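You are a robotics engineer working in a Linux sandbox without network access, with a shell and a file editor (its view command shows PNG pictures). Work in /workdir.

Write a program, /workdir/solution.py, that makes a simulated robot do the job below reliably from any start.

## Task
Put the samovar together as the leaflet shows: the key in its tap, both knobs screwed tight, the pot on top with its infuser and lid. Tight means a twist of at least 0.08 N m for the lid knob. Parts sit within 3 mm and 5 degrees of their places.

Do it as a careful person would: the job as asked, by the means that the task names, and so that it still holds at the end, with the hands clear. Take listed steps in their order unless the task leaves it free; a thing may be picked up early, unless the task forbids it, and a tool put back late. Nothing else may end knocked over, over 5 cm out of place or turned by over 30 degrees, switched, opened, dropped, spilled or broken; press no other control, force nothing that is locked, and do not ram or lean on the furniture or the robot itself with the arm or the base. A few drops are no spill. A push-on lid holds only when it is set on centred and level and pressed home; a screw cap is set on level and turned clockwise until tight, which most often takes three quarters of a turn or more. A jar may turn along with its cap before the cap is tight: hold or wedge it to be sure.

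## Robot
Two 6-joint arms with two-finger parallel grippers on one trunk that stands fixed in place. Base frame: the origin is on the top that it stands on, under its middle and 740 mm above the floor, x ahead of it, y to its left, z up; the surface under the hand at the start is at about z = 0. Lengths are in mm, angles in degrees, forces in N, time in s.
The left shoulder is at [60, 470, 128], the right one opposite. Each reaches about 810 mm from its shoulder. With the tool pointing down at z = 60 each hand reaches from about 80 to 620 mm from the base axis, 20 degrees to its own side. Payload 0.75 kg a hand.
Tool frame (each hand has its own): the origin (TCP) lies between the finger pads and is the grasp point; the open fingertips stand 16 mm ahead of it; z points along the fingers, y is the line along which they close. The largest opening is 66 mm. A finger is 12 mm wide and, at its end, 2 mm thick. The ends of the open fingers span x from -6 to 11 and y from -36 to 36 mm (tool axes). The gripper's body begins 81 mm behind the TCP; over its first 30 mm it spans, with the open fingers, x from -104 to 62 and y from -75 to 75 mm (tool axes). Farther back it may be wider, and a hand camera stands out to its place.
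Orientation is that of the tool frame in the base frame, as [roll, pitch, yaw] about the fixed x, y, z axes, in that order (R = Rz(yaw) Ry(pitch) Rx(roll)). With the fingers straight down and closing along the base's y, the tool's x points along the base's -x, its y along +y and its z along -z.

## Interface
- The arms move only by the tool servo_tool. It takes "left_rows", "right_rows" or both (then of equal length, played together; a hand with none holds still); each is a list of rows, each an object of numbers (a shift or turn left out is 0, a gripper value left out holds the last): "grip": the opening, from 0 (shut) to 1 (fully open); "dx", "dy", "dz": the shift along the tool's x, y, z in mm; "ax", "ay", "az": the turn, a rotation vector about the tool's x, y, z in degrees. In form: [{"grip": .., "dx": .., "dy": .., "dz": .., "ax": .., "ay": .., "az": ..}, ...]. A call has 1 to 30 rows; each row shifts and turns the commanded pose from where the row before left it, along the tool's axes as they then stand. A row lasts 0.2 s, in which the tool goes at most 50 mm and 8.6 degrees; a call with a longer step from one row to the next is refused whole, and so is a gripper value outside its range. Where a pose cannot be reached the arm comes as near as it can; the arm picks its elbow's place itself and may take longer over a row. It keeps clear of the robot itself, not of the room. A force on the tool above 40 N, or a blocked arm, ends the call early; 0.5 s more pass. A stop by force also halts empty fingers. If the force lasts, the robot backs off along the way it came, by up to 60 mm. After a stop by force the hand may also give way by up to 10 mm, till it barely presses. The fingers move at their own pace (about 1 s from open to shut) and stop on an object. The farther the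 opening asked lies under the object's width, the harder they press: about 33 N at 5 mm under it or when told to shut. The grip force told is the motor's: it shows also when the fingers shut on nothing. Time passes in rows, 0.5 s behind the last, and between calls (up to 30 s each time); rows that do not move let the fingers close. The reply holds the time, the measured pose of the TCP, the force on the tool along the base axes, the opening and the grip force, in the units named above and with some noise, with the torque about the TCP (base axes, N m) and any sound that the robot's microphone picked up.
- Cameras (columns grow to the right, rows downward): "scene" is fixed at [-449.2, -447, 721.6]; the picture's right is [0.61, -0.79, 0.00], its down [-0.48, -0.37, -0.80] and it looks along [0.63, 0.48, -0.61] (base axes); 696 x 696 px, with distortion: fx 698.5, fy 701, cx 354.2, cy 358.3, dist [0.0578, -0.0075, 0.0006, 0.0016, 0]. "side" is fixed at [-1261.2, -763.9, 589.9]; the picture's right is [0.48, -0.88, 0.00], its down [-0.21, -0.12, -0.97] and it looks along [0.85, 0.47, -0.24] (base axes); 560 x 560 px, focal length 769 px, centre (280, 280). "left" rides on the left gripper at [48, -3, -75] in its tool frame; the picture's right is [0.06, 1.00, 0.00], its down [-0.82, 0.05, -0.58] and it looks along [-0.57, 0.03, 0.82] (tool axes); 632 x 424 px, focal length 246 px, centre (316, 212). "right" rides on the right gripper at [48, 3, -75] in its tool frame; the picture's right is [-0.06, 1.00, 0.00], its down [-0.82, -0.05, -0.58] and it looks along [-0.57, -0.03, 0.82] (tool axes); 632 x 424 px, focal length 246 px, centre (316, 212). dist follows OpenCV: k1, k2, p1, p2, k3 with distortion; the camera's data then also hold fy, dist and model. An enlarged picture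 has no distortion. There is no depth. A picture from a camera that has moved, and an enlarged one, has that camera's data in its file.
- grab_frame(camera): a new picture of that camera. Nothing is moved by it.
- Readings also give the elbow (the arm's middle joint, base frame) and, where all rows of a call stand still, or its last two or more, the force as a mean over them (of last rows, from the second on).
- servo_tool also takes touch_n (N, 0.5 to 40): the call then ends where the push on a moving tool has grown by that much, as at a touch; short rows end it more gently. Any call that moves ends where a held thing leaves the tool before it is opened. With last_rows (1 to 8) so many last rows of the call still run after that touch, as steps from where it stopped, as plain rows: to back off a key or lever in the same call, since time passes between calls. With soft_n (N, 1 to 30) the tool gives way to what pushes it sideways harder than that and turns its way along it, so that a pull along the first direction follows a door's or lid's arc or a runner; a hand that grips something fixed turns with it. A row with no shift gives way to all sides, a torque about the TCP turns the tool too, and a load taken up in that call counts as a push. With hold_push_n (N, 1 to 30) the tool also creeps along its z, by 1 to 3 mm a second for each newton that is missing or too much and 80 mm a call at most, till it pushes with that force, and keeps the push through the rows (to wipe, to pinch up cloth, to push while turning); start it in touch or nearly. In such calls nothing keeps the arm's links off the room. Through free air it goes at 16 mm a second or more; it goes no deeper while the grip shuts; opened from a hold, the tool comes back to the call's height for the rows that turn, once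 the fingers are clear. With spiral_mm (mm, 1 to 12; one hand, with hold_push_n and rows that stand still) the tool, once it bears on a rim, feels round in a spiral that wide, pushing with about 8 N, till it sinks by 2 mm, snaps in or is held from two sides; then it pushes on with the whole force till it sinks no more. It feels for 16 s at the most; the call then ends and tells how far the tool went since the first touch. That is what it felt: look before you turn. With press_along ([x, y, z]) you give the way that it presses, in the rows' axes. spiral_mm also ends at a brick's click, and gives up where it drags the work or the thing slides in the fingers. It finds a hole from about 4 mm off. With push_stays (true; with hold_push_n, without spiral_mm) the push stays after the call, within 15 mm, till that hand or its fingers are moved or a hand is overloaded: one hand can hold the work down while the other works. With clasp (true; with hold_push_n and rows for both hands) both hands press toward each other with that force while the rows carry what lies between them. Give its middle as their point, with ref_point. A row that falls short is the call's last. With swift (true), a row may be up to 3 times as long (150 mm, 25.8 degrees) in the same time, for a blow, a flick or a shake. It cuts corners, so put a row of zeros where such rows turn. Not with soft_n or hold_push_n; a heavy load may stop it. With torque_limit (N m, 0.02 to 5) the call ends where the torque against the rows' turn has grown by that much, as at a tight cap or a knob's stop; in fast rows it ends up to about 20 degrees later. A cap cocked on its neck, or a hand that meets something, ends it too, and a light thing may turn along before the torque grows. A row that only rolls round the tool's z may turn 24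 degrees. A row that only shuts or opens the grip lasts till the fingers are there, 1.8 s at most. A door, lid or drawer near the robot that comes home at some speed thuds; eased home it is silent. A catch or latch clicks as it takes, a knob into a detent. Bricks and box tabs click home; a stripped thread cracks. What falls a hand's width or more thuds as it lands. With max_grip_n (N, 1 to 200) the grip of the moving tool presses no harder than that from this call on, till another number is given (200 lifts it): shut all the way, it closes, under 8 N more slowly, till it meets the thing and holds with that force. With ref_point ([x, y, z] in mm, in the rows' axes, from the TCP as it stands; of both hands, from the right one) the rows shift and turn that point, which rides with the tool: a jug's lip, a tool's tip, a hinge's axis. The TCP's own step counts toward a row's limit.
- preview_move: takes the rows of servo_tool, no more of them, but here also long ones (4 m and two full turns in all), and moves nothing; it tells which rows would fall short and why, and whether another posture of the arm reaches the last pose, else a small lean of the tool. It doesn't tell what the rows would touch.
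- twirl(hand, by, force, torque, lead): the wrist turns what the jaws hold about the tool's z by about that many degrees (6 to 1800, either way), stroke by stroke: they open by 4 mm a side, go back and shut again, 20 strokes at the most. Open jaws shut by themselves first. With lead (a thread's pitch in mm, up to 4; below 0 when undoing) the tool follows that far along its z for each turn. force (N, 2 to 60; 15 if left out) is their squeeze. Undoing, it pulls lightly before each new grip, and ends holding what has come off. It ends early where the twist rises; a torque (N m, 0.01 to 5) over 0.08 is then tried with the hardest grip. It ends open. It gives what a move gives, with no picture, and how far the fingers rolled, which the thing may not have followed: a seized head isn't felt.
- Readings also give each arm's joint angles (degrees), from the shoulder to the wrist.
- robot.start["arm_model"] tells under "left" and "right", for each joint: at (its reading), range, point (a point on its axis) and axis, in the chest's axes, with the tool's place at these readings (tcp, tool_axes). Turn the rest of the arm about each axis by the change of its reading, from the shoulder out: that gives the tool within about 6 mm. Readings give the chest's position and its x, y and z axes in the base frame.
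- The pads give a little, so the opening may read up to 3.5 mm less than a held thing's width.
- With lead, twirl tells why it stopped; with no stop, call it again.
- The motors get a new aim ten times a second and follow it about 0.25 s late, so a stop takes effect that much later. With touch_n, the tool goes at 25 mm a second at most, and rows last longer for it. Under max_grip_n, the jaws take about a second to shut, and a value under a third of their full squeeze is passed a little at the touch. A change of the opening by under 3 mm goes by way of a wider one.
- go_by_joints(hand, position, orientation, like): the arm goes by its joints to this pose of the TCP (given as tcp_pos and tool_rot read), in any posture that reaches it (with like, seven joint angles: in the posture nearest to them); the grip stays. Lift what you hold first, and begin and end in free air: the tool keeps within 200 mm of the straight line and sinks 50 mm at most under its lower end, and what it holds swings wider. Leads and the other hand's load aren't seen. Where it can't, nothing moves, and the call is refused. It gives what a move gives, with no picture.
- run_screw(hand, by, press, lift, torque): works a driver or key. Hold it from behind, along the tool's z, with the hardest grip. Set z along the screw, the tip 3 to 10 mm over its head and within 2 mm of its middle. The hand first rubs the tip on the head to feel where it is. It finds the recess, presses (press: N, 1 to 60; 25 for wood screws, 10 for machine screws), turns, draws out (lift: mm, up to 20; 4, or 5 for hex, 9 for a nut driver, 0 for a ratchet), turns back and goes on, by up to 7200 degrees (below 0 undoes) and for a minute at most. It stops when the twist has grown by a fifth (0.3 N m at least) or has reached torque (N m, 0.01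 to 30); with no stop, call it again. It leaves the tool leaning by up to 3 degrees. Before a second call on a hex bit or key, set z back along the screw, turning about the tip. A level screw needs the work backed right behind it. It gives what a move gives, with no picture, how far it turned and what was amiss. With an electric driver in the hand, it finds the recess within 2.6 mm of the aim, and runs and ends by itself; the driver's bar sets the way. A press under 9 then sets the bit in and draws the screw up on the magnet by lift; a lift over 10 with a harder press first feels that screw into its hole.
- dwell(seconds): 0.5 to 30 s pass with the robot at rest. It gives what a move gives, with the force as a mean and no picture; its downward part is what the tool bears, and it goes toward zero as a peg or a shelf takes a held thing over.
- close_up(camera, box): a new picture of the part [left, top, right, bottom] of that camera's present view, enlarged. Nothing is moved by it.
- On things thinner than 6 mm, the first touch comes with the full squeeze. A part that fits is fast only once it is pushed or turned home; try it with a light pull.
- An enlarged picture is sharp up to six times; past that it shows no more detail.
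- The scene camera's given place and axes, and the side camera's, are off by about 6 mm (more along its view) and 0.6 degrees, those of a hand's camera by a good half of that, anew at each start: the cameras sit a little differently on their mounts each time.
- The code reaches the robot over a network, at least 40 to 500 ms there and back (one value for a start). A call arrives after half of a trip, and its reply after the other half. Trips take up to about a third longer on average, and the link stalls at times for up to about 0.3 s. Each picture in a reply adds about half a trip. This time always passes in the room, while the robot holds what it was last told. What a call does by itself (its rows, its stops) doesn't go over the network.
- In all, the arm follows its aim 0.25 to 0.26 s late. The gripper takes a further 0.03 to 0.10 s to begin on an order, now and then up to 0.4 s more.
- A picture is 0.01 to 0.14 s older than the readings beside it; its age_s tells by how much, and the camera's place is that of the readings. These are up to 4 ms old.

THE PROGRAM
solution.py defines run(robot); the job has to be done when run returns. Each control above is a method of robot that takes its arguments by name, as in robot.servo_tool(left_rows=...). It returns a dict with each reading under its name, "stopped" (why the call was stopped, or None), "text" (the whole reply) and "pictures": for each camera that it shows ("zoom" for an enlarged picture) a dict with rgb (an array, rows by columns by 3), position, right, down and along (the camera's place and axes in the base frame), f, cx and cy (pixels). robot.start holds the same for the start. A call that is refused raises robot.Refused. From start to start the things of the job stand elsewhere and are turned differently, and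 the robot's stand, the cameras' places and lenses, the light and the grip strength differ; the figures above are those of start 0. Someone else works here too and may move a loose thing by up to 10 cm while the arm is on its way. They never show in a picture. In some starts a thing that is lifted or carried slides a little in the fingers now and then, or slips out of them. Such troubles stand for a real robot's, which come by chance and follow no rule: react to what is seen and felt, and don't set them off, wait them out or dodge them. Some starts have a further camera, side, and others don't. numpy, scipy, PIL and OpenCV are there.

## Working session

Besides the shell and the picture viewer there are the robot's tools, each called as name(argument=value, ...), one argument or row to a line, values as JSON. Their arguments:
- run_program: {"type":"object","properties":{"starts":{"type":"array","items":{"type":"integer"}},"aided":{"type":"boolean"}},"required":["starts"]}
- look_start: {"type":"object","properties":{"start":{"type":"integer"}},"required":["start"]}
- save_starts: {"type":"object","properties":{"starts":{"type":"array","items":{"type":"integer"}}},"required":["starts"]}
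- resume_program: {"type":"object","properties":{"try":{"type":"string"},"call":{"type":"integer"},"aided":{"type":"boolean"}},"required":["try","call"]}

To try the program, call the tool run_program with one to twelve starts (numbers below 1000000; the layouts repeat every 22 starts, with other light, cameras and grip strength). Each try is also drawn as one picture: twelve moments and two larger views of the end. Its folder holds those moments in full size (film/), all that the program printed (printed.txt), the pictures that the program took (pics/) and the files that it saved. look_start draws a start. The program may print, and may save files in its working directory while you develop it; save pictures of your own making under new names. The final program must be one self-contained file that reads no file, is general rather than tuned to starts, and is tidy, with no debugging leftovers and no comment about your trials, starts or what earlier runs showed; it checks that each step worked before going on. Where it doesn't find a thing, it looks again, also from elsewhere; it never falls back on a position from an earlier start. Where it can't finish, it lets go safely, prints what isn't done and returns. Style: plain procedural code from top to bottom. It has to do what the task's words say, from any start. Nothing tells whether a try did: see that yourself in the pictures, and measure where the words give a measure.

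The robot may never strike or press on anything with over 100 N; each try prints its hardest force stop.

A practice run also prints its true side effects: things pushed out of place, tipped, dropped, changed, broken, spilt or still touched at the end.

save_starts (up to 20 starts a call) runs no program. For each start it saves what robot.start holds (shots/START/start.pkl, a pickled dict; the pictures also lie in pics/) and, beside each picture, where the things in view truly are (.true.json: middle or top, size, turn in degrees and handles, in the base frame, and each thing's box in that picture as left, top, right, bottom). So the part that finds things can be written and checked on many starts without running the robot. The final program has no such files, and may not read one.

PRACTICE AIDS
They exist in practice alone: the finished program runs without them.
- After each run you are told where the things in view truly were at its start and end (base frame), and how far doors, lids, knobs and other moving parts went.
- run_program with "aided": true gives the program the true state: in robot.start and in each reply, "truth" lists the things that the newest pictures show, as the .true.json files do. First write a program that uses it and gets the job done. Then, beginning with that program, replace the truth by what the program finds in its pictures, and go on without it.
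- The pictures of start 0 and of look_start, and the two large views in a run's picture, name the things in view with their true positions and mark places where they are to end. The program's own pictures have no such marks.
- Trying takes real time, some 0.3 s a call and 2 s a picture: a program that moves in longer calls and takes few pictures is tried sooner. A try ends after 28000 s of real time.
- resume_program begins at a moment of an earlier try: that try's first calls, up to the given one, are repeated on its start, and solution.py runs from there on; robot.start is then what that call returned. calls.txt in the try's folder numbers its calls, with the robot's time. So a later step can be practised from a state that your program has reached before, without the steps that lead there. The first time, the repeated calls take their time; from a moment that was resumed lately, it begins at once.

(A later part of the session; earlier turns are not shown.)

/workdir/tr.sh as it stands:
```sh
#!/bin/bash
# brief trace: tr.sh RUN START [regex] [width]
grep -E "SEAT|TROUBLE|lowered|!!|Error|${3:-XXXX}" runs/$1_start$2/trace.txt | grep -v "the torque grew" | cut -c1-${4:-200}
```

run_program(
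  starts=[3,4,6,12,13,16,17,18,20,21,1,10],
  aided=true,
)

```text
start 3: the program ran to its end; ended at 1199 s after 677 calls; force stops 0; side effects: none; picture: runs/026_start3/film.png
truly, at the start (base frame, mm): brass samovar middle [199.0, 10.0, 92.0], turned -84.0 degrees; tap key middle [45.0, 218.0, 38.0], turned -82.0 degrees; samovar lid middle [186.0, 294.0, 26.0], turned -82.0 degrees; samovar crown middle [92.0, -278.0, 24.0], turned -89.0 degrees; flowered samovar pot middle [253.0, -241.0, 44.0], turned -89.0 degrees; tea infuser middle [145.0, -184.0, 26.0], turned -89.0 degrees; china pot lid middle [180.0, -309.0, 21.0], turned -89.0 degrees; lid knob middle [44.0, 334.0, 18.0], turned -82.0 degrees; lid knob middle [52.0, 280.0, 18.0], turned -82.0 degrees; samovar leaflet middle [475.0, 322.0, 133.0], turned -98.0 degrees; green tray middle [171.0, -242.0, 7.0], turned -89.0 degrees; green tray middle [136.0, 287.0, 15.0], turned -82.0 degrees
truly, at the end (base frame, mm): brass samovar middle [199.0, 10.0, 92.0], turned -84.0 degrees; tap key middle [120.0, 2.0, 110.0], turned 96.0 degrees; samovar lid middle [235.0, 16.0, 198.0], turned -84.0 degrees; samovar crown middle [236.0, 16.0, 217.0], turned -52.0 degrees; flowered samovar pot middle [236.0, 14.0, 260.0], turned -84.0 degrees; tea infuser middle [237.0, 16.0, 280.0], turned 179.0 degrees; china pot lid middle [237.0, 16.0, 312.0], turned -162.0 degrees; lid knob middle [241.0, -40.0, 200.0], turned 107.0 degrees; lid knob middle [230.0, 71.0, 200.0], turned -55.0 degrees; green tray middle [171.0, -242.0, 7.0], turned -89.0 degrees; green tray middle [137.0, 288.0, 15.0], turned -82.0 degrees; samovar leaflet middle [475.0, 322.0, 133.0], turned -98.0 degrees
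The samovar is put together.

start 4: the program ran to its end; ended at 1046 s after 664 calls; force stops 0; side effects: none; picture: runs/026_start4/film.png
truly, at the start (base frame, mm): brass samovar middle [205.0, 24.0, 92.0], turned -91.0 degrees; tap key middle [37.0, 233.0, 38.0], turned -87.0 degrees; samovar lid middle [183.0, 297.0, 26.0], turned -87.0 degrees; samovar crown middle [94.0, -283.0, 24.0], turned -89.0 degrees; flowered samovar pot middle [255.0, -246.0, 44.0], turned -89.0 degrees; tea infuser middle [147.0, -189.0, 26.0], turned -89.0 degrees; china pot lid middle [183.0, -314.0, 21.0], turned -89.0 degrees; lid knob middle [45.0, 348.0, 18.0], turned -87.0 degrees; lid knob middle [48.0, 293.0, 18.0], turned -87.0 degrees; samovar leaflet middle [467.0, 244.0, 133.0], turned -81.0 degrees; green tray middle [133.0, 294.0, 15.0], turned -87.0 degrees; green tray middle [173.0, -246.0, 7.0], turned -89.0 degrees
truly, at the end (base frame, mm): brass samovar middle [208.0, 25.0, 92.0], turned -89.0 degrees; tap key middle [129.0, 23.0, 110.0], turned 91.0 degrees; samovar lid middle [243.0, 25.0, 198.0], turned -91.0 degrees; samovar crown middle [244.0, 25.0, 217.0], turned -179.0 degrees; flowered samovar pot middle [245.0, 25.0, 260.0], turned -88.0 degrees; tea infuser middle [245.0, 27.0, 280.0], turned 4.0 degrees; china pot lid middle [245.0, 26.0, 312.0], turned 22.0 degrees; lid knob middle [242.0, -31.0, 200.0], turned 79.0 degrees; lid knob middle [245.0, 81.0, 200.0], turned -61.0 degrees; green tray middle [173.0, -246.0, 7.0], turned -89.0 degrees; green tray middle [133.0, 295.0, 15.0], turned -87.0 degrees; samovar leaflet middle [467.0, 244.0, 133.0], turned -81.0 degrees
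The samovar is put together.

start 6: the program ran to its end; ended at 1173 s after 759 calls; force stops 0; side effects: none; picture: runs/026_start6/film.png
truly, at the start (base frame, mm): brass samovar middle [228.0, -4.0, 92.0], turned -86.0 degrees; tap key middle [58.0, 245.0, 38.0], turned -93.0 degrees; samovar lid middle [210.0, 293.0, 26.0], turned -93.0 degrees; samovar crown middle [84.0, -299.0, 24.0], turned -89.0 degrees; flowered samovar pot middle [245.0, -262.0, 44.0], turned -89.0 degrees; tea infuser middle [137.0, -205.0, 26.0], turned -89.0 degrees; china pot lid middle [172.0, -330.0, 21.0], turned -89.0 degrees; lid knob middle [78.0, 359.0, 18.0], turned -93.0 degrees; lid knob middle [76.0, 304.0, 18.0], turned -93.0 degrees; green tray middle [160.0, 295.0, 15.0], turned -93.0 degrees; samovar leaflet middle [504.0, 339.0, 133.0], turned -89.0 degrees; green tray middle [163.0, -262.0, 7.0], turned -89.0 degrees
truly, at the end (base frame, mm): brass samovar middle [157.0, 19.0, 92.0], turned -88.0 degrees; tap key middle [78.0, 17.0, 110.0], turned -88.0 degrees; samovar lid middle [193.0, 19.0, 198.0], turned -90.0 degrees; samovar crown middle [194.0, 20.0, 217.0], turned 162.0 degrees; flowered samovar pot middle [194.0, 19.0, 260.0], turned -89.0 degrees; tea infuser middle [195.0, 20.0, 280.0], turned 16.0 degrees; china pot lid middle [195.0, 20.0, 312.0], turned -178.0 degrees; lid knob middle [193.0, -37.0, 200.0], turned 167.0 degrees; lid knob middle [194.0, 75.0, 200.0], turned -80.0 degrees; green tray middle [163.0, -262.0, 7.0], turned -89.0 degrees; green tray middle [160.0, 296.0, 15.0], turned -93.0 degrees; samovar leaflet middle [504.0, 339.0, 133.0], turned -89.0 degrees
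The samovar is put together.

start 12: the program ran to its end; ended at 1057 s after 624 calls; force stops 0; side effects: none; picture: runs/026_start12/film.png
truly, at the start (base frame, mm): brass samovar middle [203.0, 32.0, 92.0], turned -87.0 degrees; tap key middle [41.0, 237.0, 38.0], turned -91.0 degrees; samovar lid middle [192.0, 290.0, 26.0], turned -91.0 degrees; samovar crown middle [83.0, -281.0, 24.0], turned -85.0 degrees; flowered samovar pot middle [241.0, -233.0, 44.0], turned -85.0 degrees; tea infuser middle [129.0, -183.0, 26.0], turned -85.0 degrees; china pot lid middle [173.0, -306.0, 21.0], turned -85.0 degrees; lid knob middle [58.0, 352.0, 18.0], turned -91.0 degrees; lid knob middle [57.0, 297.0, 18.0], turned -91.0 degrees; samovar leaflet middle [488.0, 336.0, 133.0], turned -87.0 degrees; green tray middle [142.0, 291.0, 15.0], turned -91.0 degrees; green tray middle [159.0, -239.0, 7.0], turned -85.0 degrees
truly, at the end (base frame, mm): brass samovar middle [203.0, 32.0, 92.0], turned -87.0 degrees; tap key middle [124.0, 27.0, 110.0], turned 93.0 degrees; samovar lid middle [240.0, 33.0, 198.0], turned -87.0 degrees; samovar crown middle [239.0, 33.0, 217.0], turned -33.0 degrees; flowered samovar pot middle [240.0, 32.0, 260.0], turned -87.0 degrees; tea infuser middle [240.0, 33.0, 280.0], turned 165.0 degrees; china pot lid middle [240.0, 33.0, 312.0], turned -162.0 degrees; lid knob middle [243.0, -23.0, 200.0], turned -175.0 degrees; lid knob middle [236.0, 89.0, 200.0], turned -67.0 degrees; green tray middle [142.0, 293.0, 15.0], turned -91.0 degrees; green tray middle [159.0, -239.0, 7.0], turned -85.0 degrees; samovar leaflet middle [488.0, 336.0, 133.0], turned -87.0 degrees
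The samovar is put together.

start 13: the program ran to its end; ended at 1874 s after 970 calls; force stops 0; side effects: none; picture: runs/026_start13/film.png
truly, at the start (base frame, mm): brass samovar middle [201.0, 33.0, 92.0], turned -87.0 degrees; tap key middle [25.0, 234.0, 38.0], turned -87.0 degrees; samovar lid middle [172.0, 296.0, 26.0], turned -87.0 degrees; samovar crown middle [109.0, -324.0, 24.0], turned -73.0 degrees; flowered samovar pot middle [255.0, -245.0, 44.0], turned -73.0 degrees; tea infuser middle [135.0, -219.0, 26.0], turned -73.0 degrees; china pot lid middle [203.0, -330.0, 21.0], turned -73.0 degrees; lid knob middle [34.0, 350.0, 18.0], turned -87.0 degrees; lid knob middle [37.0, 295.0, 18.0], turned -87.0 degrees; samovar leaflet middle [474.0, 308.0, 133.0], turned -90.0 degrees; green tray middle [122.0, 294.0, 15.0], turned -87.0 degrees; green tray middle [176.0, -267.0, 7.0], turned -73.0 degrees
truly, at the end (base frame, mm): brass samovar middle [201.0, 33.0, 92.0], turned -87.0 degrees; tap key middle [121.0, 28.0, 110.0], turned 93.0 degrees; samovar lid middle [237.0, 34.0, 198.0], turned -89.0 degrees; samovar crown middle [109.0, -324.0, 24.0], turned -73.0 degrees; flowered samovar pot middle [255.0, -245.0, 44.0], turned -73.0 degrees; tea infuser middle [135.0, -219.0, 26.0], turned -73.0 degrees; china pot lid middle [203.0, -330.0, 21.0], turned -73.0 degrees; lid knob middle [253.0, -21.0, 196.0], turned 27.0 degrees; lid knob middle [236.0, 90.0, 200.0], turned -62.0 degrees; green tray middle [176.0, -267.0, 7.0], turned -73.0 degrees; green tray middle [123.0, 296.0, 15.0], turned -88.0 degrees; samovar leaflet middle [474.0, 308.0, 133.0], turned -90.0 degrees
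right knob: it is not seen to sit right
right knob: it was not found
right knob: it was not found
right knob: it was not found
right knob: it was not found
right knob: it was not found
Not done: right knob, lid, crown, pot, infuser, pot lid

start 16: the program ran to its end; ended at 877 s after 524 calls; force stops 0; side effects: none; picture: runs/026_start16/film.png
truly, at the start (base frame, mm): brass samovar middle [202.0, 37.0, 92.0], turned -91.0 degrees; tap key middle [59.0, 234.0, 38.0], turned -89.0 degrees; samovar lid middle [208.0, 293.0, 26.0], turned -89.0 degrees; samovar crown middle [93.0, -321.0, 24.0], turned -76.0 degrees; flowered samovar pot middle [242.0, -248.0, 44.0], turned -76.0 degrees; tea infuser middle [124.0, -217.0, 26.0], turned -76.0 degrees; china pot lid middle [187.0, -331.0, 21.0], turned -76.0 degrees; lid knob middle [71.0, 350.0, 18.0], turned -89.0 degrees; lid knob middle [73.0, 295.0, 18.0], turned -89.0 degrees; samovar leaflet middle [505.0, 251.0, 133.0], turned -82.0 degrees; green tray middle [158.0, 292.0, 15.0], turned -89.0 degrees; green tray middle [162.0, -267.0, 7.0], turned -76.0 degrees
truly, at the end (base frame, mm): brass samovar middle [203.0, 37.0, 92.0], turned -90.0 degrees; tap key middle [123.0, 38.0, 110.0], turned 89.0 degrees; samovar lid middle [240.0, 37.0, 198.0], turned -91.0 degrees; samovar crown middle [241.0, 38.0, 217.0], turned 135.0 degrees; flowered samovar pot middle [242.0, -248.0, 44.0], turned -76.0 degrees; tea infuser middle [124.0, -217.0, 26.0], turned -76.0 degrees; china pot lid middle [187.0, -331.0, 21.0], turned -76.0 degrees; lid knob middle [239.0, -19.0, 200.0], turned 74.0 degrees; lid knob middle [242.0, 93.0, 200.0], turned -64.0 degrees; samovar leaflet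 middle [505.0, 251.0, 133.0], turned -82.0 degrees; green tray middle [158.0, 293.0, 15.0], turned -89.0 degrees; green tray middle [162.0, -267.0, 7.0], turned -76.0 degrees
lid: stopped in row 10 (left hand): the held thing left the tool; the commanded pose is now the measured one
crown: a pose was out of reach
crown: a pose was out of reach
crown: a pose was out of reach
crown: a pose was out of reach
crown: a pose was out of reach
crown: a pose was out of reach
left: a pose was out of reach
left: a pose was out of reach
left: a pose was out of reach
right: a pose was out of reach
right: a pose was out of reach
right: a pose was out of reach
Not done: crown, pot, infuser, pot lid

start 17: the program ran to its end; ended at 1085 s after 672 calls; force stops 0; side effects: none; picture: runs/026_start17/film.png
truly, at the start (base frame, mm): brass samovar middle [233.0, 2.0, 92.0], turned -92.0 degrees; tap key middle [36.0, 234.0, 38.0], turned -95.0 degrees; samovar lid middle [190.0, 277.0, 26.0], turned -95.0 degrees; samovar crown middle [112.0, -308.0, 24.0], turned -87.0 degrees; flowered samovar pot middle [272.0, -267.0, 44.0], turned -87.0 degrees; tea infuser middle [163.0, -213.0, 26.0], turned -87.0 degrees; china pot lid middle [201.0, -337.0, 21.0], turned -87.0 degrees; lid knob middle [60.0, 348.0, 18.0], turned -95.0 degrees; lid knob middle [55.0, 293.0, 18.0], turned -95.0 degrees; samovar leaflet middle [491.0, 334.0, 133.0], turned -85.0 degrees; green tray middle [190.0, -269.0, 7.0], turned -87.0 degrees; green tray middle [140.0, 281.0, 15.0], turned -95.0 degrees
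truly, at the end (base frame, mm): brass samovar middle [234.0, 2.0, 92.0], turned -91.0 degrees; tap key middle [155.0, 3.0, 110.0], turned 89.0 degrees; samovar lid middle [272.0, 2.0, 198.0], turned -90.0 degrees; samovar crown middle [273.0, 1.0, 217.0], turned 174.0 degrees; flowered samovar pot middle [274.0, -1.0, 260.0], turned -95.0 degrees; tea infuser middle [274.0, 0.0, 280.0], turned 18.0 degrees; china pot lid middle [274.0, -1.0, 312.0], turned 40.0 degrees; lid knob middle [272.0, -54.0, 200.0], turned 89.0 degrees; lid knob middle [272.0, 58.0, 200.0], turned -65.0 degrees; green tray middle [190.0, -269.0, 7.0], turned -87.0 degrees; green tray middle [140.0, 282.0, 15.0], turned -95.0 degrees; samovar leaflet middle [491.0, 334.0, 133.0], turned -85.0 degrees
The samovar is put together.

start 18: the program ran to its end; ended at 1036 s after 622 calls; force stops 0; side effects: none; picture: runs/026_start18/film.png
truly, at the start (base frame, mm): brass samovar middle [197.0, 28.0, 92.0], turned -86.0 degrees; tap key middle [77.0, 229.0, 38.0], turned -88.0 degrees; samovar lid middle [226.0, 289.0, 26.0], turned -88.0 degrees; samovar crown middle [92.0, -282.0, 24.0], turned -88.0 degrees; flowered samovar pot middle [253.0, -243.0, 44.0], turned -88.0 degrees; tea infuser middle [144.0, -187.0, 26.0], turned -88.0 degrees; china pot lid middle [181.0, -312.0, 21.0], turned -88.0 degrees; lid knob middle [89.0, 344.0, 18.0], turned -88.0 degrees; lid knob middle [91.0, 290.0, 18.0], turned -88.0 degrees; samovar leaflet middle [502.0, 238.0, 133.0], turned -85.0 degrees; green tray middle [176.0, 287.0, 15.0], turned -88.0 degrees; green tray middle [171.0, -244.0, 7.0], turned -88.0 degrees
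truly, at the end (base frame, mm): brass samovar middle [199.0, 28.0, 92.0], turned -85.0 degrees; tap key middle [119.0, 20.0, 110.0], turned -85.0 degrees; samovar lid middle [235.0, 31.0, 198.0], turned -86.0 degrees; samovar crown middle [235.0, 31.0, 217.0], turned -166.0 degrees; flowered samovar pot middle [235.0, 31.0, 260.0], turned -86.0 degrees; tea infuser middle [235.0, 32.0, 280.0], turned 7.0 degrees; china pot lid middle [235.0, 33.0, 312.0], turned 26.0 degrees; lid knob middle [239.0, -25.0, 200.0], turned 39.0 degrees; lid knob middle [231.0, 87.0, 200.0], turned -69.0 degrees; green tray middle [175.0, 288.0, 15.0], turned -88.0 degrees; green tray middle [171.0, -244.0, 7.0], turned -88.0 degrees; samovar leaflet middle [502.0, 238.0, 133.0], turned -85.0 degrees
right knob: it is no longer where it was
The samovar is put together.

start 20: the program ran to its end; ended at 1158 s after 713 calls; force stops 0; side effects: none; picture: runs/026_start20/film.png
truly, at the start (base frame, mm): brass samovar middle [226.0, -7.0, 92.0], turned -88.0 degrees; tap key middle [48.0, 233.0, 38.0], turned -102.0 degrees; samovar lid middle [206.0, 255.0, 26.0], turned -102.0 degrees; samovar crown middle [76.0, -316.0, 24.0], turned -79.0 degrees; flowered samovar pot middle [229.0, -253.0, 44.0], turned -79.0 degrees; tea infuser middle [113.0, -214.0, 26.0], turned -79.0 degrees; china pot lid middle [168.0, -332.0, 21.0], turned -79.0 degrees; lid knob middle [87.0, 342.0, 18.0], turned -102.0 degrees; lid knob middle [76.0, 289.0, 18.0], turned -102.0 degrees; green tray middle [158.0, 265.0, 15.0], turned -102.0 degrees; green tray middle [148.0, -267.0, 7.0], turned -79.0 degrees; samovar leaflet middle [520.0, 260.0, 133.0], turned -99.0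 degrees
truly, at the end (base frame, mm): brass samovar middle [229.0, -5.0, 92.0], turned -86.0 degrees; tap key middle [149.0, -11.0, 110.0], turned 95.0 degrees; samovar lid middle [265.0, -2.0, 198.0], turned -87.0 degrees; samovar crown middle [266.0, -2.0, 217.0], turned -110.0 degrees; flowered samovar pot middle [268.0, -3.0, 260.0], turned -87.0 degrees; tea infuser middle [268.0, -1.0, 280.0], turned 164.0 degrees; china pot lid middle [269.0, -1.0, 312.0], turned -156.0 degrees; lid knob middle [263.0, 54.0, 200.0], turned 45.0 degrees; lid knob middle [268.0, -58.0, 200.0], turned 164.0 degrees; green tray middle [158.0, 266.0, 15.0], turned -102.0 degrees; green tray middle [148.0, -267.0, 7.0], turned -79.0 degrees; samovar leaflet middle [520.0, 260.0, 133.0], turned -99.0 degrees
crown: stopped in row 13 (right hand): the held thing left the tool; the commanded pose is now the measured one
The samovar is put together.

start 21: the program ran to its end; ended at 1755 s after 845 calls; force stops 0; side effects: none; picture: runs/026_start21/film.png
truly, at the start (base frame, mm): brass samovar middle [200.0, 8.0, 92.0], turned -90.0 degrees; tap key middle [60.0, 229.0, 38.0], turned -91.0 degrees; samovar lid middle [211.0, 281.0, 26.0], turned -91.0 degrees; samovar crown middle [80.0, -305.0, 24.0], turned -83.0 degrees; flowered samovar pot middle [237.0, -253.0, 44.0], turned -83.0 degrees; tea infuser middle [124.0, -207.0, 26.0], turned -83.0 degrees; china pot lid middle [171.0, -328.0, 21.0], turned -83.0 degrees; lid knob middle [77.0, 344.0, 18.0], turned -91.0 degrees; lid knob middle [76.0, 289.0, 18.0], turned -91.0 degrees; green tray middle [156.0, -261.0, 7.0], turned -83.0 degrees; green tray middle [161.0, 282.0, 15.0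], turned -91.0 degrees; samovar leaflet middle [515.0, 332.0, 133.0], turned -96.0 degrees
truly, at the end (base frame, mm): brass samovar middle [202.0, 9.0, 92.0], turned -88.0 degrees; tap key middle [123.0, 5.0, 110.0], turned -87.0 degrees; samovar lid middle [238.0, 12.0, 198.0], turned -87.0 degrees; samovar crown middle [80.0, -305.0, 24.0], turned -83.0 degrees; flowered samovar pot middle [237.0, -253.0, 44.0], turned -83.0 degrees; tea infuser middle [124.0, -207.0, 26.0], turned -83.0 degrees; china pot lid middle [171.0, -328.0, 21.0], turned -83.0 degrees; lid knob middle [237.0, -30.0, 201.0], turned 67.0 degrees; lid knob middle [235.0, 68.0, 200.0], turned -68.0 degrees; green tray middle [161.0, 284.0, 15.0], turned -91.0 degrees; green tray middle [156.0, -261.0, 7.0], turned -83.0 degrees; samovar leaflet middle [515.0, 332.0, 133.0], turned -96.0 degrees
right knob: it is not seen to sit right
right knob: it is no longer where it was
right knob: it was not found
right knob: it was not found
right knob: it was not found
right knob: it was not found
Not done: right knob, lid, crown, pot, infuser, pot lid

start 1: the program ran to its end; ended at 943 s after 608 calls; force stops 0; side effects: none; picture: runs/026_start1/film.png
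truly, at the start (base frame, mm): brass samovar middle [216.0, -2.0, 92.0], turned -90.0 degrees; tap key middle [52.0, 229.0, 38.0], turned -102.0 degrees; samovar lid middle [210.0, 250.0, 26.0], turned -102.0 degrees; samovar crown middle [112.0, -308.0, 24.0], turned -85.0 degrees; flowered samovar pot middle [270.0, -259.0, 44.0], turned -85.0 degrees; tea infuser middle [158.0, -210.0, 26.0], turned -85.0 degrees; china pot lid middle [203.0, -332.0, 21.0], turned -85.0 degrees; lid knob middle [91.0, 338.0, 18.0], turned -102.0 degrees; lid knob middle [80.0, 284.0, 18.0], turned -102.0 degrees; samovar leaflet middle [498.0, 278.0, 133.0], turned -95.0 degrees; green tray middle [188.0, -265.0, 7.0], turned -85.0 degrees; green tray middle [162.0, 261.0, 15.0], turned -102.0 degrees
truly, at the end (base frame, mm): brass samovar middle [216.0, -2.0, 92.0], turned -89.0 degrees; tap key middle [137.0, -3.0, 110.0], turned -89.0 degrees; samovar lid middle [254.0, -2.0, 198.0], turned -88.0 degrees; samovar crown middle [254.0, -2.0, 217.0], turned -11.0 degrees; flowered samovar pot middle [254.0, -2.0, 260.0], turned -89.0 degrees; tea infuser middle [253.0, -1.0, 280.0], turned 163.0 degrees; china pot lid middle [253.0, 0.0, 312.0], turned -163.0 degrees; lid knob middle [256.0, -58.0, 200.0], turned 75.0 degrees; lid knob middle [252.0, 54.0, 200.0], turned -70.0 degrees; green tray middle [188.0, -265.0, 7.0], turned -85.0 degrees; green tray middle [161.0, 261.0, 15.0], turned -103.0 degrees; samovar leaflet middle [498.0, 278.0, 133.0], turned -95.0 degrees
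The samovar is put together.

start 10: the program ran to its end; ended at 1509 s after 818 calls; force stops 0; side effects: none; picture: runs/026_start10/film.png
truly, at the start (base frame, mm): brass samovar middle [217.0, -11.0, 92.0], turned -91.0 degrees; tap key middle [72.0, 210.0, 38.0], turned -85.0 degrees; samovar lid middle [217.0, 277.0, 26.0], turned -85.0 degrees; samovar crown middle [78.0, -280.0, 24.0], turned -90.0 degrees; flowered samovar pot middle [240.0, -246.0, 44.0], turned -90.0 degrees; tea infuser middle [133.0, -187.0, 26.0], turned -90.0 degrees; china pot lid middle [166.0, -313.0, 21.0], turned -90.0 degrees; lid knob middle [77.0, 325.0, 18.0], turned -85.0 degrees; lid knob middle [82.0, 271.0, 18.0], turned -85.0 degrees; samovar leaflet middle [520.0, 252.0, 133.0], turned -85.0 degrees; green tray middle [158.0, -245.0, 7.0], turned -90.0 degrees; green tray middle [167.0, 272.0, 15.0], turned -85.0 degrees
truly, at the end (base frame, mm): brass samovar middle [221.0, -10.0, 92.0], turned -87.0 degrees; tap key middle [142.0, -14.0, 110.0], turned 94.0 degrees; samovar lid middle [258.0, -9.0, 198.0], turned -88.0 degrees; samovar crown middle [258.0, -9.0, 217.0], turned -48.0 degrees; flowered samovar pot middle [257.0, -10.0, 260.0], turned -89.0 degrees; tea infuser middle [257.0, -9.0, 280.0], turned 171.0 degrees; china pot lid middle [257.0, -10.0, 312.0], turned 32.0 degrees; lid knob middle [260.0, -65.0, 200.0], turned 89.0 degrees; lid knob middle [256.0, 47.0, 200.0], turned -73.0 degrees; green tray middle [167.0, 274.0, 15.0], turned -86.0 degrees; green tray middle [158.0, -245.0, 7.0], turned -90.0 degrees; samovar leaflet middle [520.0, 252.0, 133.0], turned -85.0 degrees
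The samovar is put together.
```

```bash
cd /workdir; ./tr.sh 026 13 "plan |turn " 260 | head -40; echo; ./tr.sh 026 21 "plan |turn " 260 | head -40
```

```text
[47] plan left key tilt 0 tool 0 joints [-99.7  -0.3 125.7   3.4  55.2  80.5]
[60] turn left key 0 joints [-82.8  29.6  72.3   3.9  77.5 -84.3]
[95] lowered -1.4
[99] SEAT key [ 1.2  0.   0.  -0.4] lean 1.4 lidyaw -87.1 TRUTH samov:201,33,0/-87/0 key:121,28,80/93/0
[99] plan left lid tilt 5 tool 5 joints [-57.2  -8.2 136.5   2.   47.2  18.2]
[112] turn left lid 0 joints [-69.   31.8  53.1   3.6  91.4   5.5]
[140] lowered 0.5
[144] SEAT lid [-0.4 -0.   0.7  0. ] lean 0.2 lidyaw 0.0 TRUTH samov:201,33,0/-87/0 key:121,28,80/93/0 lid:237,36,176/-87/0
[145] plan left left knob tilt 0 tool 0 joints [-97.7  -8.9 139.6   3.5  49.8  -5.2]
[157] turn left left knob 110 joints [-66.3  23.5  65.    3.3  92.1   3.3]
[178] lowered -0.1
[182] SEAT left knob [-0.2  0.   3.1  0.3] lean 1.4 lidyaw 0.3 TRUTH samov:201,33,0/-87/0 key:121,28,80/93/0 lid:238,36,176/-87/0 knob8:235,92,189/-65/0
[264] SEAT left knob [-0.4 -0.4  0.5 -1.5] lean 1.2 lidyaw -1.5 TRUTH samov:201,33,0/-87/0 key:121,28,80/93/0 lid:237,36,176/-89/0 knob8:236,92,186/-61/0
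[264] plan left right knob tilt -30 tool 30 joints [-96.4   6.3 133.2  -0.4  70.7  -2.4]
[276] !! servo_tool None ["left hand out of reach, approached as far as the arm can: row 7 (row 7: the arm would meet the robot's body; short by 6.0 mm and 0.0 degrees)"]
[277] turn left right knob -100 joints [ -63.9   26.6   66.1  -16.2   65.1 -140.4]
[302] lowered 5.9
[327] lowered -1.4
[335] SEAT right knob [ 0.  -0.   3.  -1.6] lean 0.4 lidyaw -1.6 TRUTH samov:201,33,0/-87/0 key:121,28,80/93/0 lid:237,34,176/-89/0 knob7:253,-21,178/27/79 knob8:236,90,186/-62/0
[335] TROUBLE right knob: it is not seen to sit right [('lid knob7', [253.0, -21.0, 196.0], 79), ('lid knob8', [236.0, 90.0, 200.0], 0)]
[342] SEAT right knob [ 0.   0.   3.  -1.6] lean 0.5 lidyaw -1.6 TRUTH samov:201,33,0/-87/0 key:121,28,80/93/0 lid:237,34,176/-89/0 knob7:253,-21,178/27/79 knob8:236,90,186/-62/0
[467] TROUBLE right knob: it was not found [('lid knob7', [253.0, -21.0, 196.0], 79), ('lid knob8', [236.0, 90.0, 200.0], 0)]
[592] TROUBLE right knob: it was not found [('lid knob7', [253.0, -21.0, 196.0], 79), ('lid knob8', [236.0, 90.0, 200.0], 0)]
[718] TROUBLE right knob: it was not found [('lid knob7', [253.0, -21.0, 196.0], 79), ('lid knob8', [236.0, 90.0, 200.0], 0)]
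[844] TROUBLE right knob: it was not found [('lid knob7', [253.0, -21.0, 196.0], 79), ('lid knob8', [236.0, 90.0, 200.0], 0)]
[969] TROUBLE right knob: it was not found [('lid knob7', [253.0, -21.0, 196.0], 79), ('lid knob8', [236.0, 90.0, 200.0], 0)]
[970] TROUBLE Not done: right knob, lid, crown, pot, infuser, pot lid []

[48] plan left key tilt 5 tool 5 joints [-92.2  -1.9 126.4   2.   55.3 -98.1]
[62] turn left key 180 joints [-83.8  32.3  67.    2.1  79.5 -87. ]
[88] lowered -0.1
[92] SEAT key [ 0.4  0.5  1.  -0.2] lean 0.9 lidyaw -90.7 TRUTH samov:200,8,0/-90/0 key:120,9,80/-90/0
[92] plan left lid tilt 10 tool 10 joints [-50.8  -5.7 134.3  -2.6  40.8  -8.5]
[105] turn left lid 0 joints [-69.3  32.4  51.3  -0.1  87.5 -26.6]
[135] lowered 1.8
[139] SEAT lid [1.1 0.9 0.1 0.1] lean 0.1 lidyaw 0.1 TRUTH samov:200,8,0/-90/0 key:120,9,80/-90/0 lid:237,7,176/-91/0
[140] plan left left knob tilt 0 tool 0 joints [-83.8  -9.2 139.1  -4.4  49.3   4.3]
[154] turn left left knob 110 joints [-65.1  28.   57.7  -4.2  94.    3.3]
[178] lowered -0.3
[182] SEAT left knob [ 0.1  0.2  3.1 -0.9] lean 0.5 lidyaw -0.9 TRUTH samov:200,8,0/-90/0 key:120,9,80/-90/0 lid:237,6,176/-91/0 knob8:238,62,189/-71/0
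[278] SEAT left knob [-0.3 -0.1  0.2 -0.2] lean 0.7 lidyaw -0.2 TRUTH samov:202,9,0/-88/0 key:123,5,80/-87/0 lid:238,11,176/-87/0 knob8:235,67,186/-68/0
[278] plan left right knob tilt -25 tool 25 joints [-84.4   0.9 135.6  -1.8  67.7  -0.6]
[290] turn left right knob -100 joints [ -64.1   31.8   55.5  -18.9   71.6 -147.5]
[321] lowered 2.4
[329] SEAT right knob [0.2 0.  3.  1.1] lean 0.6 lidyaw 1.1 TRUTH samov:202,9,0/-88/0 key:123,5,80/-87/0 lid:238,12,176/-87/0 knob7:237,-30,181/67/48 knob8:235,68,186/-68/0
[329] TROUBLE right knob: it is not seen to sit right [('lid knob7', [237.0, -30.0, 201.0], 48), ('lid knob8', [235.0, 68.0, 200.0], 0)]
[336] SEAT right knob [-4.7 -3.2  2.5  1. ] lean 14.7 lidyaw 1.1 TRUTH samov:202,9,0/-88/0 key:123,5,80/-87/0 lid:238,12,176/-87/0 knob7:237,-30,181/67/48 knob8:235,68,186/-68/0
[337] plan right right knob tilt 0 tool 15 joints [ 75.   28.9  58.2 -16.6  88.1  -2.5]
[340] TROUBLE right knob: it is no longer where it was [('lid knob7', [237.0, -30.0, 201.0], 48), ('lid knob8', [235.0, 68.0, 200.0], 0)]
[344] SEAT right knob [-0. -0.  3.  1.] lean 0.5 lidyaw 1.0 TRUTH samov:202,9,0/-88/0 key:123,5,80/-87/0 lid:238,12,176/-87/0 knob7:237,-30,181/67/48 knob8:235,68,186/-68/0
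[467] TROUBLE right knob: it was not found [('lid knob7', [237.0, -30.0, 201.0], 48), ('lid knob8', [235.0, 68.0, 200.0], 0)]
[593] TROUBLE right knob: it was not found [('lid knob7', [237.0, -30.0, 201.0], 48), ('lid knob8', [235.0, 68.0, 200.0], 0)]
[719] TROUBLE right knob: it was not found [('lid knob7', [237.0, -30.0, 201.0], 48), ('lid knob8', [235.0, 68.0, 200.0], 0)]
[844] TROUBLE right knob: it was not found [('lid knob7', [237.0, -30.0, 201.0], 48), ('lid knob8', [235.0, 68.0, 200.0], 0)]
[845] TROUBLE Not done: right knob, lid, crown, pot, infuser, pot lid []
```

```bash
cd /workdir && ./tr.sh 026 16 "plan |turn " 330 | head -60
```

```text
[49] plan left key tilt 0 tool 0 joints [-90.   -2.8 126.8  -2.   55.8  89.2]
[63] turn left key 0 joints [-80.5  28.   73.6  -2.3  78.7 -78. ]
[94] lowered -1.8
[98] SEAT key [0.  0.3 0.  0.6] lean 0.9 lidyaw -87.6 TRUTH samov:202,37,0/-91/0 key:122,38,80/89/0
[98] plan left lid tilt 10 tool 10 joints [-50.   -7.  135.9  -0.   40.9  -6.8]
[115] !! servo_tool stopped in row 10 (left hand): the held thing left the tool; the commanded pose is now the measured one ['stopped in row 10 (left hand): the held thing left the tool; the commanded pose is now the measured one']
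[115] TROUBLE lid: stopped in row 10 (left hand): the held thing left the tool; the commanded pose is now the measured one [('samovar lid', [205.0, 295.0, 26.0], 0), ('china pot lid', [187.0, -331.0, 21.0], 0), ('lid knob7', [72.0, 350.0, 18.0], 0), ('lid knob8', [73.0, 295.0, 18.0], 0)]
[121] plan left lid tilt 10 tool 10 joints [-51.1  -7.8 135.7   0.4  42.5  -7.5]
[131] turn left lid 0 joints [-68.6  27.1  59.6   2.1  85.  -21.7]
[154] lowered 1.1
[158] SEAT lid [ 0.   0.3  0.4 -0.3] lean 0.1 lidyaw -0.3 TRUTH samov:202,37,0/-91/0 key:122,38,80/89/0 lid:239,37,176/-92/0
[159] plan left left knob tilt 0 tool 0 joints [-84.9 -10.8 139.9  -2.1  50.4   7.2]
[173] turn left left knob 110 joints [-63.7  22.6  65.4  -1.9  91.5   8.6]
[190] lowered 0.1
[194] SEAT left knob [-0.4  0.1  3.2 -1.2] lean 1.3 lidyaw -1.2 TRUTH samov:202,37,0/-91/0 key:122,38,80/89/0 lid:239,36,176/-92/0 knob8:241,92,189/-69/0
[283] SEAT left knob [-0.1 -0.7  0.5  1.5] lean 0.4 lidyaw 1.5 TRUTH samov:202,37,0/-90/0 key:123,38,80/89/0 lid:238,38,176/-88/0 knob8:237,94,186/-61/0
[283] plan left right knob tilt -30 tool 30 joints [-86.5   4.7 133.7  -0.1  71.4   4. ]
[295] turn left right knob -90 joints [ -63.8   22.4   71.2  -16.9   59.1 -147.9]
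[318] lowered 0.6
[324] SEAT right knob [-0.3 -0.6  3.2  2. ] lean 0.5 lidyaw 2.0 TRUTH samov:202,37,0/-90/0 key:123,38,80/89/0 lid:238,38,176/-89/0 knob7:239,-18,189/91/0 knob8:237,94,186/-62/0
[430] SEAT right knob [ 0.6  0.2 -0.2 -3.9] lean 0.6 lidyaw -3.9 TRUTH samov:203,37,0/-90/0 key:123,38,80/89/0 lid:239,36,176/-96/0 knob7:233,-20,186/69/0 knob8:245,91,186/-69/0
[431] plan left lid tilt 10 tool 10 joints [-67.2  25.6  61.6  -1.2  82.6  -1.6]
[458] plan right crown tilt 15 tool 15 joints [  72.8   -1.9  132.8   11.1   62.6 -142.6]
[471] turn right crown -60 joints [67.  38.5 39.6 -2.7 89.   7.9]
[512] lowered 1.0
[513] TROUBLE crown: a pose was out of reach [('samovar crown', [241.0, 38.0, 217.0], 0)]
[514] TROUBLE crown: a pose was out of reach [('samovar crown', [241.0, 38.0, 217.0], 0)]
[515] TROUBLE crown: a pose was out of reach [('samovar crown', [241.0, 38.0, 217.0], 0)]
[516] TROUBLE crown: a pose was out of reach [('samovar crown', [241.0, 38.0, 217.0], 0)]
[517] TROUBLE crown: a pose was out of reach [('samovar crown', [241.0, 38.0, 217.0], 0)]
[518] TROUBLE crown: a pose was out of reach [('samovar crown', [241.0, 38.0, 217.0], 0)]
[519] TROUBLE left: a pose was out of reach []
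[520] TROUBLE left: a pose was out of reach []
[521] TROUBLE left: a pose was out of reach []
[522] TROUBLE right: a pose was out of reach []
[523] TROUBLE right: a pose was out of reach []
[524] TROUBLE right: a pose was out of reach []
[524] TROUBLE Not done: crown, pot, infuser, pot lid []
```

```bash
cd /workdir && awk -F'[][]' '$2>=276 && $2<=335' runs/026_start13/trace.txt | cut -c1-170
```

```text
[276] !! servo_tool None ["left hand out of reach, approached as far as the arm can: row 7 (row 7: the arm would meet the robot's body; short by 6.0 mm and 0.0 degrees)"]
[277]   see left right knob #100 share 0.45 sig 1.9 d [-1.5 -0.8  2.1] [ 0.9  2.9 -0. ] 
[277]   see left right knob #101 share 0.47 sig 3.5 d [3.9 0.4 2.6] [  4.  -10.3  -0.2] 
[277] turn left right knob -100 joints [ -63.9   26.6   66.1  -16.2   65.1 -140.4]
[278] travel right [ 224.8 -124.4  293.9] miss [-0.1 -0.9  3.3 -0.5 -0.4  0.9]
[280] travel left [235.1 -15.6 251.1] miss [ 1.1 -1.2  6.9  0.2 -0.3  0.2]
[281]   see left right knob #102 share 0.42 sig 0.8 d [-0.1  0.4 -0.1] [0.1 0.3 0. ] 
[281]   see left right knob #103 share 0.43 sig 1.1 d [-1.2  0.7  0.2] [0.8 2.8 0.1] 
[282]   see right lid #104 share 0.54 sig 1.5 d [ 1.1 -1.3 -0.7] [ 0.1 -0.1  0.4] 
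[282]   unseen right body
[283]   see left lid #105 share 0.44 sig 1.4 d [ 0.3 -1.5  0.6] [-0.6  0.1  0.1] 
[283]   see left lid #106 share 0.45 sig 0.4 d [ 0.3 -1.6  0.7] [-0.7  0.   0. ] 
[283]   unseen left body
[284]   see right right knob #107 share 0.34 sig 1.5 d [-0.4  1.9  0.1] [ 1.3 -0.6 -0.2] 
[284]   see right right knob #108 share 0.35 sig 2.0 d [-0.7  0.6  0.4] [ 5.5  0.1 -0.1] 
[285] settle 1 miss [ 0.2  1.6 -5.4  0.9  0.5 -0.1]
[287]   see left right knob #109 share 0.42 sig 3.0 d [ 1.3 -0.4  1.8] [-0.6 -3.4 -0. ] 
[287]   see left right knob #110 share 0.43 sig 2.1 d [1.6 1.  2.4] [ 2.8 -3.7  0.1] 
[288]   see right lid #111 share 0.53 sig 1.0 d [ 0.2 -0.8  0.2] [ 0.1  0.  -0.1] 
[288]   unseen right body
[289]   see left lid #112 share 0.49 sig 2.2 d [-0.3 -0.6 -0.7] [ 0.  -0.2 -0. ] 
[289]   see left lid #113 share 0.49 sig 0.5 d [-0.3 -0.6 -0.7] [ 0.  -0.3 -0. ] 
[289]   unseen left body
[290]   see right right knob #114 share 0.35 sig 2.8 d [-1.4 -2.2  0.6] [ 0.3  3.2 -0. ] 
[290]   see right right knob #115 share 0.36 sig 1.8 d [-0.7  4.6 -1.1] [ 3.6  2.4 -0.1] 
[294] settle 4 miss [-0.4  0.4  0.2 -0.1 -0.  -0.1]
[295]    low [ 0.3 -1.9  8.7 -0.2 -0.1  0.2] [2.11, -5.25, -0.23]
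[296]    low [-1.5 -0.1  7.9  0.3  0.2  0.4] [4.33, -7.31, 3.01]
[297]    low [-0.5 -0.5  6.9  0.4  0.1  0.1] [2.76, -5.33, 2.57]
[298]    low [ 0.  -1.5  6.2 -0.   0.2 -0.1] [-0.19, 1.41, -1.2]
[299]    low [ 0.3 -0.1  6.4  0.2  0.4 -0.1] [1.74, -2.39, 2.45]
[300]    low [ 1.6  0.7  6.7  0.4  0.  -0.1] [-0.4, -1.02, 1.39]
[301]    low [ 0.4 -0.1  6.   0.1  0.4 -0.2] [-1.04, 1.76, 0.45]
[302]    low [0.9 0.2 5.9 0.2 0.2 0. ] [0.35, -1.69, 2.72]
[302] lowered 5.9
[304]   see left right knob #116 share 0.46 sig 2.1 d [ 0.8 -0.   1.6] [-0.4 -2.3 -0. ] 
[304]   see left right knob #117 share 0.46 sig 2.4 d [ 2.  -1.2  1.1] [-3.4 -5.3 -0.2] 
[305]   see right lid #118 share 0.54 sig 1.0 d [-0.1 -0.7 -0.2] [ 0.1 -0.1  0.1] 
[305]   unseen right body
[306]   see left lid #119 share 0.45 sig 0.4 d [-0.3  0.1  0.3] [0.  0.1 0.1] 
[306]   see left lid #120 share 0.45 sig 0.2 d [-0.3  0.1  0.3] [0.  0.1 0. ] 
[306]   unseen left body
[307]   see right right knob #121 share 0.37 sig 2.2 d [-1.3 -1.5  0.1] [ 1.9  0.7 -0.3] 
[307]   see right right knob #122 share 0.41 sig 1.3 d [-1.2 -0.7  0. ] [3.2 0.8 0. ] 
[308] settle 1 miss [-0.1 -0.5 -0.4  0.3 -0.2  0.3]
[310]   see left right knob #123 share 0.39 sig 3.0 d [ 1.2 -0.4  1.8] [-1.2 -3.3 -0. ] 
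[310]   see left right knob #124 share 0.46 sig 3.0 d [ 2.9 -0.9  2.5] [-2.2 -7.1  0.1] 
[311]   see right lid #125 share 0.54 sig 0.6 d [ 0.2 -0.5  0.1] [ 0.  -0.1  0.1] 
[311]   unseen right body
[312]   see left lid #126 share 0.47 sig 1.3 d [ 0.1  0.4 -0.9] [ 0.1 -0.2 -0. ] 
[312]   see left lid #127 share 0.48 sig 0.6 d [-0.1  0.7 -1.2] [ 0.4  0.3 -0. ] 
[312]   unseen left body
[313]   see right right knob #128 share 0.35 sig 1.1 d [-0.2 -2.   0.7] [-0.1  0.9  0.1] 
[313]   see right right knob #129 share 0.40 sig 1.5 d [-1.4 -1.2  0.3] [-0.   4.3 -0.4] 
[318] settle 5 miss [ 0.4  0.3 -1.1 -0.1 -0.3 -0.3]
[319]    low [ 0.7 -0.2 10.4  0.1 -0.3 -0.4] [-4.9, 8.48, -3.69]
[320]    low [-1.6  0.   8.8 -0.1  0.  -0.1] [-1.57, 4.02, -0.03]
[321]    low [-2.5  1.   9.   0.1  0.2  0.1] [0.58, 0.51, 2.58]
[322]    low [-0.7  1.7  6.9  0.2  0.  -0.2] [1.28, -2.26, 2.94]
[323]    low [ 0.2  0.7  4.7 -0.1 -0.2 -0.2] [2.47, -3.73, 3.4]
[324]    low [ 0.3 -0.1  1.2 -0.3 -0.4 -0.1] [3.03, -4.09, 5.11]
[325]    low [-0.1  0.   0.8 -0.2 -0.3 -0.1] [2.29, -3.47, 5.16]
[326]    low [-0.5  0.  -0.7 -0.2 -0.3 -0. ] [3.03, -3.64, 5.22]
[327]    low [-1.1  0.1 -1.4 -0.1 -0.2  0.2] [3.4, -3.18, 10.16]
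[327] lowered -1.4
[328] gap left 31 30.3 0.5
[330]   see left lid #130 share 0.46 sig 2.1 d [-1.2 -1.  -1.1] [0.4 0.2 0.2] 
[330]   see left lid #131 share 0.46 sig 0.8 d [-1.2 -1.  -1.1] [0.4 0.2 0. ] 
[331]   see right lid #132 share 0.55 sig 1.8 d [ 0.  -1.2 -0.1] [-0.1 -0.2  0.5] 
[332]   see left right knob #133 share 0.25 sig 2.6 d [ 0.5 -0.7  1.2] [-1.5  5.4  0.2] 
[332]   see left right knob #134 share 0.25 sig 3.5 d [-2.1 -8.4  1.2] [3.9 6.3 0.6] 
[333]   see right right knob #135 share 0.25 sig 0.6 d [-0.7  0.5 -0.8] [-0.4 -0.4 -0. ] 
[333]   see right right knob #136 share 0.26 sig 1.8 d [ 5.1  3.6 -0.8] [ 1.3 -4.4 -0. ] 
[334]   see left right knob #137 share 0.28 sig 1.7 d [ 2.4 -4.2  2.8] [6.7 5.  0.1] 
[334]   see left right knob #138 share 0.27 sig 1.8 d [ 1.1 -7.9  0.4] [-2.   5.6  0.1] 
[335]   see right right knob #139 share 0.28 sig 1.7 d [ 0.8  5.7 -8.5] [-3.4  0.1 -0. ] 
[335]   see right right knob #140 share 0.24 sig 1.9 d [-2.2  2.1 10.2] [10.4  0.2 -0. ] 
[335] SEAT right knob [ 0.  -0.   3.  -1.6] lean 0.4 lidyaw -1.6 TRUTH samov:201,33,0/-87/0 key:121,28,80/93/0 lid:237,34,176/-89/0 knob7:253,-21,178/27/79 knob8:236,90,1
[335] TROUBLE right knob: it is not seen to sit right [('lid knob7', [253.0, -21.0, 196.0], 79), ('lid knob8', [236.0, 90.0, 200.0], 0)]
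```

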